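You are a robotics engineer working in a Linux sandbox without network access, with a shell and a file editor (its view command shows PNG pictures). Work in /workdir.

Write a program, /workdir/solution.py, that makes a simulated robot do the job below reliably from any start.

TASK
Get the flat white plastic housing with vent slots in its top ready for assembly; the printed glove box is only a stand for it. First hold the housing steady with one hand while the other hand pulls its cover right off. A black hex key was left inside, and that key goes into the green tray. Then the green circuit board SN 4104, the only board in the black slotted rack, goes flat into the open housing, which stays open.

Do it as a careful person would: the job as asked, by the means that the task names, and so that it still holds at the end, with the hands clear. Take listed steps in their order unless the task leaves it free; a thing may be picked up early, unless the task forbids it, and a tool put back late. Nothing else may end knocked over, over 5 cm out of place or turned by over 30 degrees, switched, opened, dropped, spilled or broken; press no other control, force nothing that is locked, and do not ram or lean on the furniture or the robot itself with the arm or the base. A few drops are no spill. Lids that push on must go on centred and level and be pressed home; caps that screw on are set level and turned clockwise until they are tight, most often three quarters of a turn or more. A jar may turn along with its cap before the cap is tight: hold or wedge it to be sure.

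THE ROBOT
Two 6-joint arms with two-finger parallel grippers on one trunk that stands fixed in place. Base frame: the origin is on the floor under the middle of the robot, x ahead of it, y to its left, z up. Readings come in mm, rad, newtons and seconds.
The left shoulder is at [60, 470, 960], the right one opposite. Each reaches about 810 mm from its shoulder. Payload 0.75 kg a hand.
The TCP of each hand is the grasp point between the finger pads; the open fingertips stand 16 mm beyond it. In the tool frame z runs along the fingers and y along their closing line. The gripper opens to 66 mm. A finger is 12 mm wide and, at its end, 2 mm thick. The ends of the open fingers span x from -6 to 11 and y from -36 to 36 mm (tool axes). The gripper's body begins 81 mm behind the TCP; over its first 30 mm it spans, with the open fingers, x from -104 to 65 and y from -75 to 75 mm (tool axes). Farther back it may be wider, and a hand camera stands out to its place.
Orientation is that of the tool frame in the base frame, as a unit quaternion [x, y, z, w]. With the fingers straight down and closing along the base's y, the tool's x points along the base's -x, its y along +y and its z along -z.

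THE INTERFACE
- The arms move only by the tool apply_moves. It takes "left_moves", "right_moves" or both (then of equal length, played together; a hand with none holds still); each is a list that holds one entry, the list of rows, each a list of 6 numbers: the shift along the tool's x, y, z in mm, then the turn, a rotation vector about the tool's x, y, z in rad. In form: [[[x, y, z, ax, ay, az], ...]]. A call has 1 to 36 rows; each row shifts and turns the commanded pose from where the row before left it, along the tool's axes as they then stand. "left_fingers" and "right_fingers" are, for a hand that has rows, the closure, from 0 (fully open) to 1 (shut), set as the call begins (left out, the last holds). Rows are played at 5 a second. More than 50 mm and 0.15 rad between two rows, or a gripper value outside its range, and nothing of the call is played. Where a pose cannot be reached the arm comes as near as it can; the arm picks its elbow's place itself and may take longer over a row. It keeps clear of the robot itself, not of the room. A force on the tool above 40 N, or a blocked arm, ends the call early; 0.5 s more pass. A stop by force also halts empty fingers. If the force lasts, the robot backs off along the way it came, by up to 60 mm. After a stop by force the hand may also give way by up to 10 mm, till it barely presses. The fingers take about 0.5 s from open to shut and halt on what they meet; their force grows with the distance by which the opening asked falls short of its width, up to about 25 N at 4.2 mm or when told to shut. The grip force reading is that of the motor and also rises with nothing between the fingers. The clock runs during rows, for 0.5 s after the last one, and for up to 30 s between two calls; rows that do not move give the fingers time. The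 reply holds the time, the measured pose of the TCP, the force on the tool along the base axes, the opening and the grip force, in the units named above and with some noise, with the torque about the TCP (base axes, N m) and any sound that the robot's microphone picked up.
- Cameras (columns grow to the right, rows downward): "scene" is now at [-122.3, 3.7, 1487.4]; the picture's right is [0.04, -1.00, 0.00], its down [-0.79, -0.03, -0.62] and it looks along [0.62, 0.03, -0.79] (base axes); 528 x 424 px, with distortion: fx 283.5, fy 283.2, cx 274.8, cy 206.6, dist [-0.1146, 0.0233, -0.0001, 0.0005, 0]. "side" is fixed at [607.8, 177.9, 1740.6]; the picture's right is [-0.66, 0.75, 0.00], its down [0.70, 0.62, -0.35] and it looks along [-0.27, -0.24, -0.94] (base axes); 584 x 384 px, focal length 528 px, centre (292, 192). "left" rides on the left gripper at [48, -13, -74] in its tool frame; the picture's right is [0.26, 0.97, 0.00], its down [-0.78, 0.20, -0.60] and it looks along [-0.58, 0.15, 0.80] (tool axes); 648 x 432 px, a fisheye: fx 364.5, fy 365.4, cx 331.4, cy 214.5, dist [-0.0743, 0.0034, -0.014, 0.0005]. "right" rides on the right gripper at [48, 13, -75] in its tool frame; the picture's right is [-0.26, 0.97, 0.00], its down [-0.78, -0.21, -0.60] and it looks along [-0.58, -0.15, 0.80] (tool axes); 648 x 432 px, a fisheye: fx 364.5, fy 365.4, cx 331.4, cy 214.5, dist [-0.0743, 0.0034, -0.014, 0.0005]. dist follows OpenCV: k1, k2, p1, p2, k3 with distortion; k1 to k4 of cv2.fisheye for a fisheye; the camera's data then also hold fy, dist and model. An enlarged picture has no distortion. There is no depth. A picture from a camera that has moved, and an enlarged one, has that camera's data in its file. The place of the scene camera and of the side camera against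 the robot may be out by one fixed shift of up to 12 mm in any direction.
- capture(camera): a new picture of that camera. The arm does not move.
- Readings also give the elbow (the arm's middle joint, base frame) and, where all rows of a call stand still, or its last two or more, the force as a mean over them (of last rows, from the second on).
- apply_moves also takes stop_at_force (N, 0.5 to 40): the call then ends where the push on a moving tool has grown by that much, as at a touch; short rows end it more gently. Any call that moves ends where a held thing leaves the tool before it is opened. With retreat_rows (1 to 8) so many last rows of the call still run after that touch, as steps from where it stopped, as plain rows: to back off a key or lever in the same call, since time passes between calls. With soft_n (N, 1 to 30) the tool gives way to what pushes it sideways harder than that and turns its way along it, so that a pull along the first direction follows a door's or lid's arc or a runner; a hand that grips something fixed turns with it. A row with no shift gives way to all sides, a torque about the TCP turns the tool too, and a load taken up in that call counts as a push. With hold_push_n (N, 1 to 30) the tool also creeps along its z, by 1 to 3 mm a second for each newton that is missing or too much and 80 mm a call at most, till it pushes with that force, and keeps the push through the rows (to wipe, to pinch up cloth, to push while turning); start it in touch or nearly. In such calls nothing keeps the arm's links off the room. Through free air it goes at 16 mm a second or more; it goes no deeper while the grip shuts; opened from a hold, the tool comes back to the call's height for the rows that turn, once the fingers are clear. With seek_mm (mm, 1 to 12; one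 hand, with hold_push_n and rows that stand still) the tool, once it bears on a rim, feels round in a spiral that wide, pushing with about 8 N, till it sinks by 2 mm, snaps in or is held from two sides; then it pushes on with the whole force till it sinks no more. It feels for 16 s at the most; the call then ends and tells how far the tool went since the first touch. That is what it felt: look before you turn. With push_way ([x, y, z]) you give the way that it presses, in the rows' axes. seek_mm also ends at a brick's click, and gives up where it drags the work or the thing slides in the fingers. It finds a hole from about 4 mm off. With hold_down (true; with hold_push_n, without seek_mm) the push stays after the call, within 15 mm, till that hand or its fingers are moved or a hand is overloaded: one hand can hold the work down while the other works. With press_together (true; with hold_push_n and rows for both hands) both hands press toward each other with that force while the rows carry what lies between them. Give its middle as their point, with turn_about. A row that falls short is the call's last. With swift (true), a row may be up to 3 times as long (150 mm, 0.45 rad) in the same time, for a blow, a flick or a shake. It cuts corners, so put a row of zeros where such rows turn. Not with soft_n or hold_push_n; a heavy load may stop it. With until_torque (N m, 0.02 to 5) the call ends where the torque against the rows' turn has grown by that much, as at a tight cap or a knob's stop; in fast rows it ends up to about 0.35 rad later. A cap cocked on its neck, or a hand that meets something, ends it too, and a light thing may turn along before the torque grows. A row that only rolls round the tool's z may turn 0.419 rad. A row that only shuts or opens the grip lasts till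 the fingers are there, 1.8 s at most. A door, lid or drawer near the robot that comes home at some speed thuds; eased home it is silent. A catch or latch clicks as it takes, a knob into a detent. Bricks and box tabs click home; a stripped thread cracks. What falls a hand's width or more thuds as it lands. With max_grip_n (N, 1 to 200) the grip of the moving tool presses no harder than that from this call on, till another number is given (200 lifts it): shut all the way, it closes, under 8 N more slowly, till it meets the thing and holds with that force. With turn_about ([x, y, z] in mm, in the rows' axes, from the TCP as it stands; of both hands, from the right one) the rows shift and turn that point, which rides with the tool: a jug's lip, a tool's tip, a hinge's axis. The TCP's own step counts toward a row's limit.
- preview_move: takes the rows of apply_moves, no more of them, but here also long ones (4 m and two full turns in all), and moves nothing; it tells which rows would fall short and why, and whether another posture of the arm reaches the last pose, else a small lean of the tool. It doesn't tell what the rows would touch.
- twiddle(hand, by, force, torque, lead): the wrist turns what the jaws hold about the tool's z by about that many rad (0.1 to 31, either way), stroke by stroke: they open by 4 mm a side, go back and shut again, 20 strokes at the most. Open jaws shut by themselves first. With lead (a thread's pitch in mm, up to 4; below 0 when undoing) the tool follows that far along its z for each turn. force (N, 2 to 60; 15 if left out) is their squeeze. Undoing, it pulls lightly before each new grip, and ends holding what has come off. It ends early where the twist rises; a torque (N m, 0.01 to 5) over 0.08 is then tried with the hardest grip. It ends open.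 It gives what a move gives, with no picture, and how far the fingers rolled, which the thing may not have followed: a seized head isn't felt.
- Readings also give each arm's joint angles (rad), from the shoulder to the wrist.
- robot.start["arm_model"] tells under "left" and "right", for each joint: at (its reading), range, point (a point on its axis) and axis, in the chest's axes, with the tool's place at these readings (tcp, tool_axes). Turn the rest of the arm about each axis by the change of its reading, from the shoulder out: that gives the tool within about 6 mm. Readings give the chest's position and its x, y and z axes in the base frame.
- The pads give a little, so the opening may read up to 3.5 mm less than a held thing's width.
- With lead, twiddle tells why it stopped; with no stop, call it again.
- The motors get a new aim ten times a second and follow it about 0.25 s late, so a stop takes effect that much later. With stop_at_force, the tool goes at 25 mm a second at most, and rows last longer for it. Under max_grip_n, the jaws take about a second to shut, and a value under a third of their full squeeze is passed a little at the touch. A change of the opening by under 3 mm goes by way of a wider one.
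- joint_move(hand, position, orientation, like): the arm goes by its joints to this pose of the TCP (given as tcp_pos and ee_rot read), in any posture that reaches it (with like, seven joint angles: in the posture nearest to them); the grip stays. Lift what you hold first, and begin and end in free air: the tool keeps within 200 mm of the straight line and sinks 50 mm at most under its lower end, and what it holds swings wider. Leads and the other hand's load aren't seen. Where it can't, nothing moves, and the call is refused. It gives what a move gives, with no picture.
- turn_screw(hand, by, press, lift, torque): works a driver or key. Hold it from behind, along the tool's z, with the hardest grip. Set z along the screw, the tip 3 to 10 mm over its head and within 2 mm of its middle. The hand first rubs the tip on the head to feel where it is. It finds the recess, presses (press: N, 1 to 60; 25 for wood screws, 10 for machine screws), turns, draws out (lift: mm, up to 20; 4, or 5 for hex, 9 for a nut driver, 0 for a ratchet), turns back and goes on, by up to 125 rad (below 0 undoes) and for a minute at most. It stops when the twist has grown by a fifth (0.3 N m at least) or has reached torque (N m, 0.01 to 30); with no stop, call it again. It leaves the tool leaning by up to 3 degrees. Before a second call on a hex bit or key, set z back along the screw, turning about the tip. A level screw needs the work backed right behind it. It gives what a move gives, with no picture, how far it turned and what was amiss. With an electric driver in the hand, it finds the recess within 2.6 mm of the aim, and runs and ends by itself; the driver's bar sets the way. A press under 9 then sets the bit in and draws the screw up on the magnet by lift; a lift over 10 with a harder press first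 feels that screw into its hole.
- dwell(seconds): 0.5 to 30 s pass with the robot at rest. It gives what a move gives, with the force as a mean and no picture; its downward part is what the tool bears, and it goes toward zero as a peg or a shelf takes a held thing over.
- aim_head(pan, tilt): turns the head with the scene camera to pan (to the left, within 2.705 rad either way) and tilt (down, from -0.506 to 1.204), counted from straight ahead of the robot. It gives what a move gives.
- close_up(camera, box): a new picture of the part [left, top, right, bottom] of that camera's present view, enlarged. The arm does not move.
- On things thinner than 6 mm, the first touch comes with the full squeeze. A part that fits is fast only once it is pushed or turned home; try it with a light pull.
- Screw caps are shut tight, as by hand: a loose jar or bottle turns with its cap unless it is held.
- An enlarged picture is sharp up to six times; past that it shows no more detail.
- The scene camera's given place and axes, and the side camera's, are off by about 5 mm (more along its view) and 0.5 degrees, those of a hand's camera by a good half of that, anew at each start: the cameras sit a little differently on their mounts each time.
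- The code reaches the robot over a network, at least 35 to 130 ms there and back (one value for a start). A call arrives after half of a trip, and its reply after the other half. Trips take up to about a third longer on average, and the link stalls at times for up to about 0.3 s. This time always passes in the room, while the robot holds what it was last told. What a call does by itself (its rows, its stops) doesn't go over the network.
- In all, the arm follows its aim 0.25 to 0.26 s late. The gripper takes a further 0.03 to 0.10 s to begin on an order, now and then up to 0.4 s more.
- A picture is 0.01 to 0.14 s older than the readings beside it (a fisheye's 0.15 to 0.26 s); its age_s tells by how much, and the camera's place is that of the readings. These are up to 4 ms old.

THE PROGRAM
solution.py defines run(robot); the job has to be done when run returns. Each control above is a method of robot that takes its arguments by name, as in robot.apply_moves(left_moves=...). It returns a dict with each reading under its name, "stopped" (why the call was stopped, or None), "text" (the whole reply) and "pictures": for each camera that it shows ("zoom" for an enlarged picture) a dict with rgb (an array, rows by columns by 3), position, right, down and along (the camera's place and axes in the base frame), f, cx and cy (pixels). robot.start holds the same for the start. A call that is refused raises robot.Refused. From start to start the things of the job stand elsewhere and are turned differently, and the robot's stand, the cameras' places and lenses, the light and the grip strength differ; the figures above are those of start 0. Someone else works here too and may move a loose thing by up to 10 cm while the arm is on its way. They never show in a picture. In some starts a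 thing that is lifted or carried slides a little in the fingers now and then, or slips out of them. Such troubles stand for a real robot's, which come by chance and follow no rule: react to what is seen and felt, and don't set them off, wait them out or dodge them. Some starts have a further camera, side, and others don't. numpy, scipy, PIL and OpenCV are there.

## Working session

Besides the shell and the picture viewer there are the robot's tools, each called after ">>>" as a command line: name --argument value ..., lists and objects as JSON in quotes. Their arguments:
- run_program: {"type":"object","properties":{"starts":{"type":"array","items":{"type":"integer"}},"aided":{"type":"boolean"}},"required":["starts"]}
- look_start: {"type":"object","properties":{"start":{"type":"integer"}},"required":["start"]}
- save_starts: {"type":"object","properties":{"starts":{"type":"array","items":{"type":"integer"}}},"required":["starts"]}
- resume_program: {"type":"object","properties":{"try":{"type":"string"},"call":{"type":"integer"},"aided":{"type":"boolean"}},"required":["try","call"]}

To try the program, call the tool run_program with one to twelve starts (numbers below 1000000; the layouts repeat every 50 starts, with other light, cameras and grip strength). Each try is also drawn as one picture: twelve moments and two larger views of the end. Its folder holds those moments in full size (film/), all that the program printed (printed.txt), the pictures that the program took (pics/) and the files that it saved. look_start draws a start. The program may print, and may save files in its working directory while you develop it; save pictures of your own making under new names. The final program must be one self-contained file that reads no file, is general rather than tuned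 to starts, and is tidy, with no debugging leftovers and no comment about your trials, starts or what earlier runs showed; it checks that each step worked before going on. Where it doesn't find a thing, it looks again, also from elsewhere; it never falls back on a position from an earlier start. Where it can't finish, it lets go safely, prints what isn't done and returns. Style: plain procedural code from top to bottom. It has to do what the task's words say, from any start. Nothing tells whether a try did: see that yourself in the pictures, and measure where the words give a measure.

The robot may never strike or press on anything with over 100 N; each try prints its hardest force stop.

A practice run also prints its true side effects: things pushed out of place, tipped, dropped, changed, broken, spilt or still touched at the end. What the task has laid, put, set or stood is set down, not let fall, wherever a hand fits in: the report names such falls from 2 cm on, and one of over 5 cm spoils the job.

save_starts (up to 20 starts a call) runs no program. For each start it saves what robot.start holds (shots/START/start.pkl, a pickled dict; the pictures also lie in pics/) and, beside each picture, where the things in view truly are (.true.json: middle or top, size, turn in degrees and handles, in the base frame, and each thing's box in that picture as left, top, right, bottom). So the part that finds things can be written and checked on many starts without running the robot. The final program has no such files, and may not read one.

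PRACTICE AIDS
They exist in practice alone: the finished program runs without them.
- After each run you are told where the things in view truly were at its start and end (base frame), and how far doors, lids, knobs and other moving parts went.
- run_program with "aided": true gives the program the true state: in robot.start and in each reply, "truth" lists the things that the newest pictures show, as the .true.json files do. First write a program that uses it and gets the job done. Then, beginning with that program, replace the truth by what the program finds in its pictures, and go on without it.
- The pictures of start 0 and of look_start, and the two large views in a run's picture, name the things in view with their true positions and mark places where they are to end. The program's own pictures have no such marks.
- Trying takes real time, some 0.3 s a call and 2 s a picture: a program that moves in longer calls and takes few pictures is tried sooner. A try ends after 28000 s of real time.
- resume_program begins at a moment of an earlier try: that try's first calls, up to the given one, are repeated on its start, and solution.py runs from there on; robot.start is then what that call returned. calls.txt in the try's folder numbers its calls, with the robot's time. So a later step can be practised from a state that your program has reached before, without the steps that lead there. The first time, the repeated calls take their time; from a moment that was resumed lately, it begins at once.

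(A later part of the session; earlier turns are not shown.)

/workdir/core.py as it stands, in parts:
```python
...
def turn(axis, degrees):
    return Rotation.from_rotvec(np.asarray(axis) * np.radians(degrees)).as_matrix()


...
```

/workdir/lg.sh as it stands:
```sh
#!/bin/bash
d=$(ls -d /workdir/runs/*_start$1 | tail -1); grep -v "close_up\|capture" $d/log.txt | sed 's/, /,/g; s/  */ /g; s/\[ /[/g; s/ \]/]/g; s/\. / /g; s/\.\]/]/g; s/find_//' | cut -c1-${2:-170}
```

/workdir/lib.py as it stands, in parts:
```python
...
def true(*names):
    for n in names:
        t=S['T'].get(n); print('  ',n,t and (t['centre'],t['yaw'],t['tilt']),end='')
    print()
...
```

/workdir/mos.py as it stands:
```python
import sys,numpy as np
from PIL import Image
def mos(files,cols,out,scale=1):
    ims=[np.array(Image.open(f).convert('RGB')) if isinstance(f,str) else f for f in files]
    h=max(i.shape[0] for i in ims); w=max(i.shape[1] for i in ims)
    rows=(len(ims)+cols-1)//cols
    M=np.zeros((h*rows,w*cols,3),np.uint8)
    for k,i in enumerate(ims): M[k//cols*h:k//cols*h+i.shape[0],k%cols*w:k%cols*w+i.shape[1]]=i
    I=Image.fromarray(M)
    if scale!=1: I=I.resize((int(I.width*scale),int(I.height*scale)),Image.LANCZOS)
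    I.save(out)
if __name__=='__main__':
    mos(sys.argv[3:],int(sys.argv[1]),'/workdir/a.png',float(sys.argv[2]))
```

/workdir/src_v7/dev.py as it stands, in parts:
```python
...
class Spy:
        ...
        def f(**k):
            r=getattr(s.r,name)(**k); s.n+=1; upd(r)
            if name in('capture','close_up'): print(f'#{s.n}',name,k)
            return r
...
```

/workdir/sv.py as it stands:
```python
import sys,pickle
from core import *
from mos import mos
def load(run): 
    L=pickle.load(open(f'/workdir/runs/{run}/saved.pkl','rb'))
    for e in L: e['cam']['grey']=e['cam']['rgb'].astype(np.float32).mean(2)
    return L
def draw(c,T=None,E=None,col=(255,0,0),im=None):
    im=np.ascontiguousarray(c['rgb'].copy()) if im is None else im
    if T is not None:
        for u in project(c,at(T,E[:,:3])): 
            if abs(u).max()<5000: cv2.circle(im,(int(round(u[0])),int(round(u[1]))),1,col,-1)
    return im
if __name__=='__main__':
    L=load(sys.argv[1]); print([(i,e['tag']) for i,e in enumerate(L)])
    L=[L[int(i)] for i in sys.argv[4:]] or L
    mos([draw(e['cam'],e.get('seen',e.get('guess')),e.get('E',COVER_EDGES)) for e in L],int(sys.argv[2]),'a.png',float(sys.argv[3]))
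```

```bash
cd /workdir && for s in 116 94 42 12 3; do echo "---- $s $(ls -d runs/*_start$s | tail -1)"; ./lg.sh $s 170 | sed -n '/== pick_key/,/== move_board/p' | head -24; done
```

```text
---- 116 runs/036_start116
== pick_key
#116 201s l n4 [437 -23 952] lag[-1.7 -0.6 0.8] d572 F27 op65.9 
#117 202s l n1 [437 -24 932] lag[-1.8 0.9 0.8] d568 F6 op65.9 
 18 fit_key [433.9 -23.3 886.9] h60.4 t180.0 (0.9,59,172) 
#119 204s l n1 [435 -24 923] lag[-1 0.9 -1.8] d563 F32 op13.9 
#120 205s l n3 [435 -22 902] lag[-1.4 -1.4 -1] d559 F8 op13.9 
#121 207s lP n4 [436 -23 889] lag[-2.4 -0.1 0] d558 F9 op13.9 
#122 208s lP n1 [437 -24 889] lag[-2.6 0.4 -1.8] d558 F12 op13.8 
#123 209s lP n1 [437 -24 888] lag[-2.6 0.8 -3.2] d558 F14 op13.8 
#124 210s l n1 [437 -24 889] lag[-0 0.2 -0.8] d558 F26 op13.8 
#125 212s l n0 [437 -25 889] lag[-0.6 0.6 -1] d559 F8 op4.9 K[466,-20,872]/-104/0 
Trouble: the left hand has lost what it held.
#127 216s l n2 [439 -23 965] lag[-1 0.2 -13.1] d574 F9 op0.5 
#129 225s l n36 [226 560 1113] lag[3.8 -0.1 7] d412 F14 op0.5 
== move_key
 19 rim [475.8 -2 914.4] h1.0 t0.0 6.4 
 20 tray [446.5 325.8 826.9] h46.0 t0.0 (168,161,26674) 
#137 240s l n38 [486 63 983] lag[1.5 -0.6 2.9] d565 F25 op65.9 
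 21 rim_close_by [476.4 -2.2 914.1] h1.1 t0.2 16.8 
 = calibrate left [0.6 -0.2 -0.3] [0.1 -0.2 0.1] -> [0.4 -0.7 0 -0.9 1.3 -1.2] [-7.4 3.4 7.5]
 22 fit_key [437.5 -24.1 886.9] h81.5 t180.0 (0.78,78,222) 
 23 key [437.5 -24.1 886.9] h81.5 t180.0 
 = key_grip (array([-0.1,-0.6,-0.8]),20)
== pick_key
---- 94 runs/033_start94
== pick_key
#118 198s l n4 [345 46 948] lag[-2.3 2.3 -1.6] d502 F7 op65.8 
#119 199s l n1 [343 47 928] lag[-1.1 0.7 -1.7] d493 F8 op65.8 
 20 fit_key [342.6 48.2 882.5] h175.4 t180.0 (0.9,46,206) 
#121 201s l n1 [343 46 917] lag[-0.9 2.2 -0.9] d492 F8 op20.0 
#122 202s l n3 [344 48 895] lag[-1.5 0 0.6] d485 F7 op20.0 
#123 204s lP n4 [345 48 884] lag[-2.8 0.7 -0.6] d482 F7 op20.0 
#124 205s lP n1 [345 48 882] lag[-2.8 0.5 -1.2] d482 F11 op19.8 
#125 206s lP n1 [346 47 882] lag[-3 0.9 -2.8] d481 F14 op19.6 
#126 207s l n1 [345 47 882] lag[0.4 -0.1 -0.4] d481 F7 op19.6 
#127 210s l n0 [346 47 883] lag[-0.7 0.3 -0.5] d481 F8 op5.3 H[369,48,880]/-89/0 K[375,48,872]/-89/0 
#128 212s l n6 [348 46 918] lag[-1.5 0.8 -2.4] d491 F9 op5.3 K[377,47,908]/-89/1 
== place_key
#129 216s l n15 [326 253 878] lag[1.1 1 -0.7] d341 F15 op5.3 K[356,254,868]/-90/3 
 21 green_around True ((0.42),(0.992)) 
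#131 219s l n9 [328 254 830] lag[-0.8 0.4 0.2] d330 F7 op5.3 K[357,255,819]/-89/3 
#132 221s lP n4 [328 254 817] lag[-1.3 0.6 0.2] d328 F5 op5.3 K[358,255,807]/-89/3 
#133 222s lP n1 [328 253 816] lag[-0.8 0.8 -0.8] d328 F11 op5.3 K[358,255,807]/-89/0 
#134 223s lP n1 [329 253 816] lag[-1.8 1.5 -2.6] d328 F13 op5.3 
#135 224s l n1 [328 253 816] lag[0.4 -0.4 0.7] d328 F9 op5.3 
#136 226s l n0 [328 255 816] lag[0.6 -1.8 0.2] d329 F8 op18.1 
#137 228s l n7 [328 255 878] lag[-0.2 -0.5 -1.2] d343 F10 op18.1 
#138 229s l n0 [329 255 878] lag[-0.4 -0.1 -1.6] d343 F8 op65.9 
#139 231s l n3 [354 288 929] lag[-0.6 0.2 -0.1] d372 F9 op65.9 
---- 42 runs/033_start42
== pick_key
#118 201s l n6 [382 -49 951] lag[-2.1 -1.2 -11] d533 F26 op66.1 
#119 202s l n2 [380 -50 924] lag[-0.4 0.9 -3.2] d529 F7 op66.1 
 18 fit_key [378.4 -89.8 875.1] h161.1 t180.0 (0.77,59,169) 
#121 204s l n1 [381 -51 910] lag[-1.2 1.5 -0.2] d527 F5 op13.7 
#122 206s l n3 [381 -50 889] lag[-1.4 0.6 0.2] d523 F8 op13.7 
#123 207s lP n4 [380 -50 878] lag[-0.6 0.5 -1.1] d520 F8 op13.7 
#124 208s lP n1 [380 -50 877] lag[-0.5 0.5 -2] d519 F6 op13.4 
#125 209s lP n1 [380 -51 877] lag[-0.6 1.1 -3.8] d519 F11 op13.4 
#126 210s l n1 [380 -51 877] lag[0 -0 -0] d519 F5 op13.5 
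#127 213s l n0 [380 -51 877] lag[-0 0.1 0] d519 F8 op5.0 H[421,-64,880]/-90/0 K[390,-81,872]/-102/1 
#128 215s l n6 [380 -52 915] lag[-0.2 0.4 -5.6] d525 F9 op5.0 K[391,-82,911]/-101/1 
== place_key
#129 220s l n19 [366 201 842] lag[1.5 0.6 -0.3] d357 F7 op5.0 K[376,171,837]/-102/0 
 19 green_around True ((0.59),(0.991)) 
#131 221s l n4 [367 201 824] lag[1.5 0.4 -0.4] d355 F7 op5.0 K[376,171,819]/-102/1 
#132 223s lP n4 [367 202 811] lag[0.6 -0.1 -0.3] d354 F12 op5.0 K[377,171,807]/-102/0 
#133 224s lP n1 [368 201 812] lag[-0.2 0.9 -2.4] d355 F13 op5.0 
#134 225s lP n1 [369 200 811] lag[-0.6 1.4 -4] d355 F17 op5.0 
#135 226s l n1 [369 199 812] lag[-0.1 0.5 -0] d355 F9 op5.0 T[381,170,812]/144/0 K[378,169,807]/-102/1 
#136 228s l n0 [370 199 814] lag[-1.2 0.8 -1.9] d355 F7 op17.9 
#137 230s l n7 [369 199 876] lag[1.2 0.5 -1.8] d362 F10 op17.9 
#138 231s l n0 [369 198 876] lag[0.7 0.8 -2.2] d362 F8 op65.5 
#139 233s l n3 [401 220 910] lag[1.2 -0.2 0.4] d396 F15 op65.5 
---- 12 runs/033_start12
== pick_key
#121 204s l n6 [521 63 953] lag[-1.1 -0.5 -3.9] d551 F8 op66.0 radio module[965,80,915]/-84/0 
#122 205s l n1 [521 63 931] lag[-1.4 0 -1.8] d545 F7 op66.0 
 18 fit_key [519.8 62.5 883.6] h82.3 t180.0 (0.83,71,227) 
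#124 207s l n1 [520 63 918] lag[-0.6 -0.1 0.4] d543 F6 op19.7 
#125 208s l n3 [520 62 899] lag[-0.6 0.2 -0.6] d539 F7 op19.7 
#126 210s lP n4 [520 62 886] lag[0 0.4 -0.8] d537 F6 op19.7 
#127 211s lP n1 [520 62 886] lag[-0.3 0.5 -2.6] d537 F8 op19.6 
#128 212s l n1 [520 62 886] lag[-0.1 0.1 0.1] d536 F13 op19.7 
#129 214s l n0 [521 62 886] lag[-0.5 0 0.2] d536 F10 op5.2 H[501,69,880]/-88/0 K[533,67,872]/-88/0 
#130 217s l n6 [521 62 923] lag[-0 -0 -3.6] d543 F10 op5.2 K[533,67,909]/-88/1 
== place_key
#131 222s l n21 [511 351 853] lag[-2 -0.1 -2.7] d442 F17 op5.2 radio module[712,224,819]/-1/0 K[521,356,838]/-89/3 
 19 green_around True ((0.37),(0.947)) 
#133 224s l n4 [509 351 831] lag[-0.2 -0.4 1] d439 F6 op5.2 K[519,356,816]/-88/4 
#134 225s lP n3 [509 350 821] lag[-0.5 0.2 -1] d438 F12 op5.2 K[519,356,806]/-88/0 
#135 226s lP n1 [509 350 820] lag[-0.5 0.3 -2.9] d438 F12 op5.2 
#136 227s l n1 [508 350 821] lag[1.3 0.5 0.5] d439 F18 op5.2 
#137 229s l n0 [508 349 822] lag[1.1 1.2 -0.2] d438 F19 op18.0 
#138 231s l n7 [508 349 881] lag[-0.4 -0.1 0.4] d446 F10 op18.0 
#139 233s l n0 [508 349 882] lag[-0.5 -0.1 -0.4] d446 F9 op65.7 
#140 234s l n3 [508 349 949] lag[0 0 0] d463 F10 op65.7 
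#141 236s l n4 [534 412 948] lag[0.1 0.5 1.4] d491 F18 op65.7 
#142 237s l n1 [535 414 930] lag[-0.9 -0.7 -1] d487 F8 op65.7 
---- 3 runs/026_start3
```

```bash
cd /workdir && cat runs/036_start113/calls.txt | sed -n 124,133p | cut -c1-400; python3 sv.py 036_start113 2 0.8 22 24 >/dev/null; grep -l "lost what it held\|held thing" runs/*/log.txt
```

```text
124 205.2 s apply_moves
125 206.3 s apply_moves
126 207.3 s apply_moves
127 210.2 s apply_moves
128 212.3 s apply_moves
129 214.8 s apply_moves
130 216.1 s apply_moves
131 224.1 s apply_moves
132 225.3 s apply_moves
133 226.8 s aim_head
runs/025_start42/log.txt
runs/026_start3/log.txt
runs/027_start42/log.txt
runs/030_start12/log.txt
runs/032_start94/log.txt
runs/033_start12/log.txt
runs/034_start48/log.txt
runs/036_start113/log.txt
runs/036_start116/log.txt
```

View /workdir/a.png

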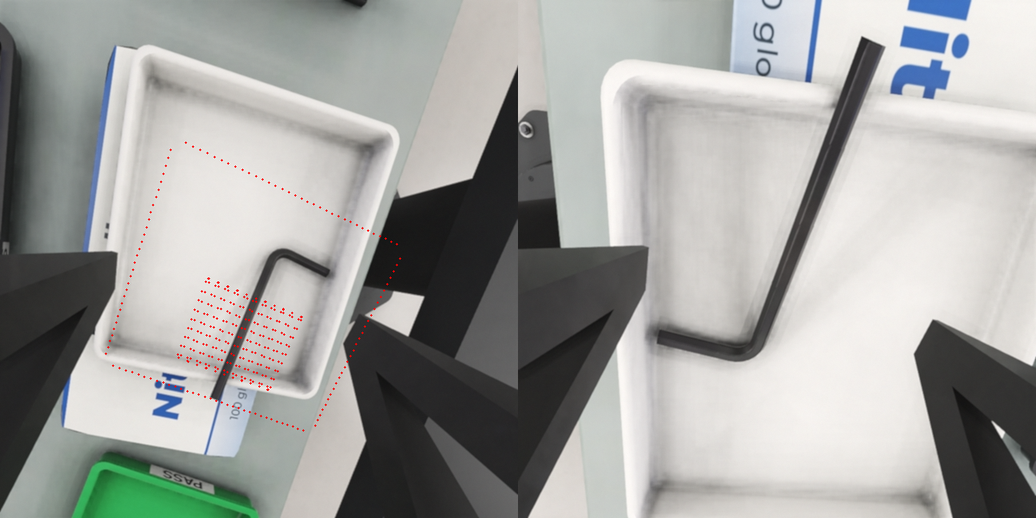

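```bash
cd /workdir && for f in $(grep -l "lost what it held\|held thing" runs/*/log.txt); do echo "== $f"; grep -o "K\[[0-9, -]*\]/-\?[0-9]*/[0-9]*\|held thing.*\|lost what.*\|== move_board" $f | uniq | tr '\n' ' ' | cut -c1-600; echo; done; cat runs/036_start113/printed.txt; python3 - <<'E'
import json
d=json.load(open('/workdir/runs/036_start113/pics/'+sorted(f for f in __import__('os').listdir('/workdir/runs/036_start113/pics') if f.endswith('json'))[-1])); print(list(d))
import pickle
L=pickle.load(open('/workdir/runs/036_start113/saved.pkl','rb'))
print(L[-1]['truth']['hex key'])
print(L[17]['truth']['hex key'])
E
```

```text
== runs/025_start42/log.txt
held thing left the tool; the commanded pose is now the   

== runs/026_start3/log.txt
held thing left the tool; the commanded pose is now the  

== runs/027_start42/log.txt
held thing left the tool; the commanded pose is now the  

== runs/030_start12/log.txt
K[517, 91, 872]/-89/0 K[518, 91, 876]/-90/3 K[499, 69, 872]/-88/0 K[499, 68, 886]/-88/0 K[499, 68, 932]/-88/0 K[499, 68, 937]/-88/0 K[491, 198, 868]/-86/180 held thing left the tool; the commanded pose is no  K[496, 198, 868]/-86/180 K[499, 198, 876]/-85/180 K[503, 198, 919]/-85/179 K[507, 197, 939]/-85/179 K[517, 385, 934]/-86/179 K[517, 385, 928]/-86/179 K[522, 349, 850]/-86/180 K[522, 349, 820]/-86/179 K[523, 349, 807]/-86/180 == move_board 

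== runs/032_start94/log.txt
K[372, 48, 872]/-90/0 K[374, 46, 872]/-90/0 K[375, 45, 890]/-90/1 K[376, 45, 939]/-90/1 K[-107, 526, 2]/7/0 held thing left the tool; the commanded pose is now  

== runs/033_start12/log.txt
K[552, 90, 872]/-99/0 K[553, 90, 875]/-99/3 K[535, 65, 872]/-98/0 K[533, 67, 872]/-88/0 K[533, 67, 909]/-88/1 K[521, 356, 838]/-89/3 K[519, 356, 816]/-88/4 K[519, 356, 806]/-88/0 == move_board held thing left the tool; the commanded pose is n  == move_board 

== runs/034_start48/log.txt
K[327, 110, 872]/-87/0 == move_board lost what it held. == move_board lost what it held. == move_board 

== runs/036_start113/log.txt
K[389, 137, 872]/-90/0 K[389, 138, 875]/-90/2 K[370, 108, 872]/-89/0 K[372, 107, 872]/-89/0 K[372, 106, 907]/-89/0 lost what it held. K[337, 145, 887]/-101/162 

== runs/036_start116/log.txt
K[459, -12, 872]/-83/0 K[461, -13, 872]/-83/0 K[466, -20, 872]/-104/0 lost what it held. K[467, -20, 872]/-102/0 K[466, -20, 906]/-102/0 K[456, 321, 837]/-103/4 K[457, 323, 817]/-103/5 K[457, 323, 808]/-104/4 K[459, 322, 808]/-104/5 K[460, 321, 806]/-104/0 == move_board 

Trouble: the left hand has lost what it held.
Not done: put the key into the tray, lay the board into the housing.
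['position', 'right', 'down', 'along', 'f', 'cx', 'cy', 'age_s']
{'name': 'hex key', 'centre': [337.0, 145.0, 887.0], 'size': [95.0, 36.0, 5.0], 'yaw': -101.0, 'tilt': 162, 'foot_top_z': [869.0, 905.0], 'handles': [[354.0, 151.0, 889.0]]}
{'name': 'hex key', 'centre': [370.0, 108.0, 872.0], 'size': [95.0, 36.0, 5.0], 'yaw': -89.0, 'tilt': 0, 'foot_top_z': [870.0, 875.0], 'handles': [[355.0, 117.0, 872.0]]}
```

```bash
cd /workdir && ls shots | wc -l && python3 - <<'E'
import json,glob,numpy as np,os
from core import turn,Z
for s in range(50):
    T={}
    for f in glob.glob(f'shots/{s}/pics/*.true.json')+glob.glob(f'shots/{s}/*.true.json'):
        d=json.load(open(f)); d=d if isinstance(d,list) else d.get('things',d)
        for t in d: T[t['name']]=t
    tr=np.array(T['pass tray']['centre']); H=np.array(T['board housing']['centre'])
    out=[]
    for n,t in T.items():
        if n in('pass tray','board housing','housing cover','hex key','box of nitrile gloves') or 'centre' not in t or 'size' not in t: continue
        c=np.array(t['centre']); sz=np.array(t['size'])
        if sz[0]>600: continue
        g=np.array([[a*sz[0]/2,b*sz[1]/2,0] for a in np.linspace(-1,1,7) for b in np.linspace(-1,1,7)])@turn(Z,t.get('yaw') or 0).T+c-tr
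        m=(abs(g[:,0])<110)&(g[:,1]>0)&(g[:,1]<300)
        if m.any() and c[2]+sz[2]/2>808 and c[2]<1000: out.append(f"{n[:14]}{(c-tr)[:2].round().astype(int).tolist()} top{c[2]+sz[2]/2:.0f}")
    print(s,tr[:2].astype(int).tolist(),'dy',int(tr[1]-H[1]),*out)
E
```

```text
60
0 [469, 202] dy 254
1 [462, 392] dy 279
2 [375, 289] dy 295
3 [439, 261] dy 253
4 [521, 165] dy 272
5 [429, 244] dy 299
6 [446, 426] dy 306
7 [391, 336] dy 286
8 [433, 307] dy 257
9 [328, 276] dy 234
10 [378, 230] dy 296
11 [371, 302] dy 248
12 [518, 351] dy 251
13 [369, 375] dy 236
14 [317, 232] dy 306
15 [433, 346] dy 272
16 [452, 324] dy 323
17 [375, 356] dy 232
18 [444, 389] dy 289
19 [525, 288] dy 245
20 [447, 316] dy 235
21 [390, 352] dy 241
22 [452, 418] dy 314
23 [338, 277] dy 227
24 [429, 322] dy 326
25 [447, 363] dy 313
26 [526, 406] dy 311
27 [364, 295] dy 245
28 [425, 409] dy 311
29 [369, 404] dy 270
30 [408, 267] dy 218
31 [411, 267] dy 257
32 [403, 308] dy 258
33 [478, 343] dy 293
34 [450, 287] dy 233
35 [438, 307] dy 305
36 [430, 289] dy 296
37 [327, 333] dy 283
38 [435, 392] dy 298
39 [341, 250] dy 303
40 [390, 168] dy 217
41 [516, 358] dy 312
42 [380, 172] dy 266
43 [349, 362] dy 282
44 [355, 256] dy 206
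45 [506, 406] dy 306
46 [345, 301] dy 272
47 [365, 195] dy 268
48 [421, 375] dy 275
49 [404, 330] dy 280
```

```bash
cd /workdir && python3 - <<'E'
import json,glob,numpy as np,os
for s in (0,12,40):
    T={}
    for f in glob.glob(f'shots/{s}/pics/*.true.json')+glob.glob(f'shots/{s}/*.true.json'):
        d=json.load(open(f)); d=d if isinstance(d,list) else d.get('things',d)
        for t in d: T[t['name']]=t
    print(s,[(n,[int(a) for a in t.get('centre',t.get('top',[]))]) for n,t in T.items()])
E
cat ed1.py | head -30; grep -h "  [0-9]* key \[" runs/03[4-6]*/log.txt | awk '{print $(NF-1),$NF}' | head -0; for d in runs/03[4-6]*; do grep -m1 "find_key \[" $d/log.txt | grep -o "h.*"; done | tr '\n' ';'
```

```text
0 [('board housing', [490, -52, 880]), ('green pass tray', [469, 202, 804]), ('circuit board', [508, -322, 868]), ('near housing well', [490, -52, 870]), ('pass tray', [469, 202, 812]), ('housing cover', [490, -52, 897]), ('box of nitrile gloves', [490, -52, 833]), ('board rack', [490, -322, 830]), ('radio module', [682, 73, 819]), ('belt direction switch', [678, 350, 886]), ('parts tray', [682, -22, 811])]
12 [('board housing', [521, 100, 880]), ('green pass tray', [518, 351, 804]), ('circuit board', [539, -170, 868]), ('near housing well', [521, 100, 870]), ('housing cover', [521, 100, 897]), ('board rack', [521, -170, 830]), ('box of nitrile gloves', [521, 100, 833]), ('pass tray', [518, 351, 812])]
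40 [('board housing', [440, -49, 880]), ('green pass tray', [390, 168, 804]), ('circuit board', [459, -319, 868]), ('near housing well', [440, -49, 870]), ('housing cover', [440, -49, 897]), ('board rack', [440, -319, 830]), ('box of nitrile gloves', [440, -49, 833]), ('pass tray', [390, 168, 812]), ('firmware button', [635, -345, 833]), ('radio module', [632, 76, 819]), ('parts tray', [632, -19, 811])]
import re
def sub(f,a,b,n=1):
    s=open(f).read(); assert s.count(a)>=1,(f,a); assert n==0 or s.count(a)==n,(f,a,s.count(a)); open(f,'w').write(s.replace(a,b))
def block(f,start,end,new):
    s=open(f).read(); i=s.index(start); j=s.index(end,i) if end else len(s); open(f,'w').write(s[:i]+new+s[j:])
h125.3 t180.0  ;h90.4 t180.0  ;h87.9 t180.0  ;h73.6 t180.0  ;h120.6 t180.0  ;h50.4 t180.0  ;h63.6 t180.0  ;h57.1 t180.0  ;h114.2 t180.0  ;h24.5 t180.0  ;h85.0 t180.0  ;h40.8 t180.0  ;
```

```bash
cd /workdir && for d in runs/03[2-6]*; do echo -n "$(echo $d | sed 's/.*start//'):"; grep -h "= key_grip" $d/log.txt | sed 's/.*array(//; s/ //g' | tr '\n' ' '; done; echo; cat an29.py | head -30
```

```text
51:[0.,-0.3,-0.9]),20) 68:[-0.1,-0.2,-1.]),20) 72:[0.,-0.3,-0.9]),20) 79:[-0.1,-0.3,-0.9]),20) [0.3,0.,-0.9]),20) [0.3,0.,-0.9]),20) [0.3,0.,-0.9]),20) [0.3,0.,-0.9]),20) [0.3,0.,-0.9]),20) 82:[-0.,-0.3,-0.9]),20) 87:[0.,-0.3,-0.9]),20) 94:[0.,-0.3,-0.9]),20) [0.,-0.3,-0.9]),20) [0.,-0.3,-0.9]),20) [0.,-0.3,-0.9]),20) 98:[-0.,-0.3,-0.9]),20) 12:[0.,-0.6,-0.8]),20) 25:[-0.,-0.3,-0.9]),20) 42:[-0.1,-0.6,-0.8]),14) 51:[-0.,-0.6,-0.8]),20) 7:[0.,-0.3,-0.9]),20) 79:[0.,-0.3,-0.9]),20) 94:[0.,-0.3,-0.9]),20) 98:[0.,-0.3,-0.9]),20) 1:20:22:37:48:9:15:20:22:33:44:9:105:[0.,-0.6,-0.8]),20) 108:[0.,-0.5,-0.9]),20) 109:[0.,-0.3,-0.9]),20) 110:[0.,-0.6,-0.8]),20) 111:[-0.,-0.5,-0.9]),20) 113:[0.,-0.3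,-0.9]),20) [0.,0.2,-1.]),20) [0.,0.2,-1.]),20) [0.,0.2,-1.]),20) [0.,0.2,-1.]),20) [0.,0.2,-1.]),20) 115:[0.,-0.5,-0.9]),20) 116:[-0.1,-0.6,-0.8]),14) [-0.1,-0.6,-0.8]),20) 117:[-0.,-0.3,-0.9]),20) 119:[-0.,-0.6,-0.8]),20) 120:[0.,-0.3,-0.9]),20) 121:[-0.,-0.3,-0.9]),20) 
from sv import *
import glob
for d in sorted(glob.glob('runs/029*')+glob.glob('runs/03*')):
    L=load(d[5:]); o=[]
    for e in L:
        if e['tag']=='fit_key' and e['seen'] is not None:
            r=fit_key(e['cam'],*e['args']); o.append(('' if r is not None else 'NO')+str(STATE.pop('dbg')).replace(' ',''))
    print(d[5:],*o[:6])
```

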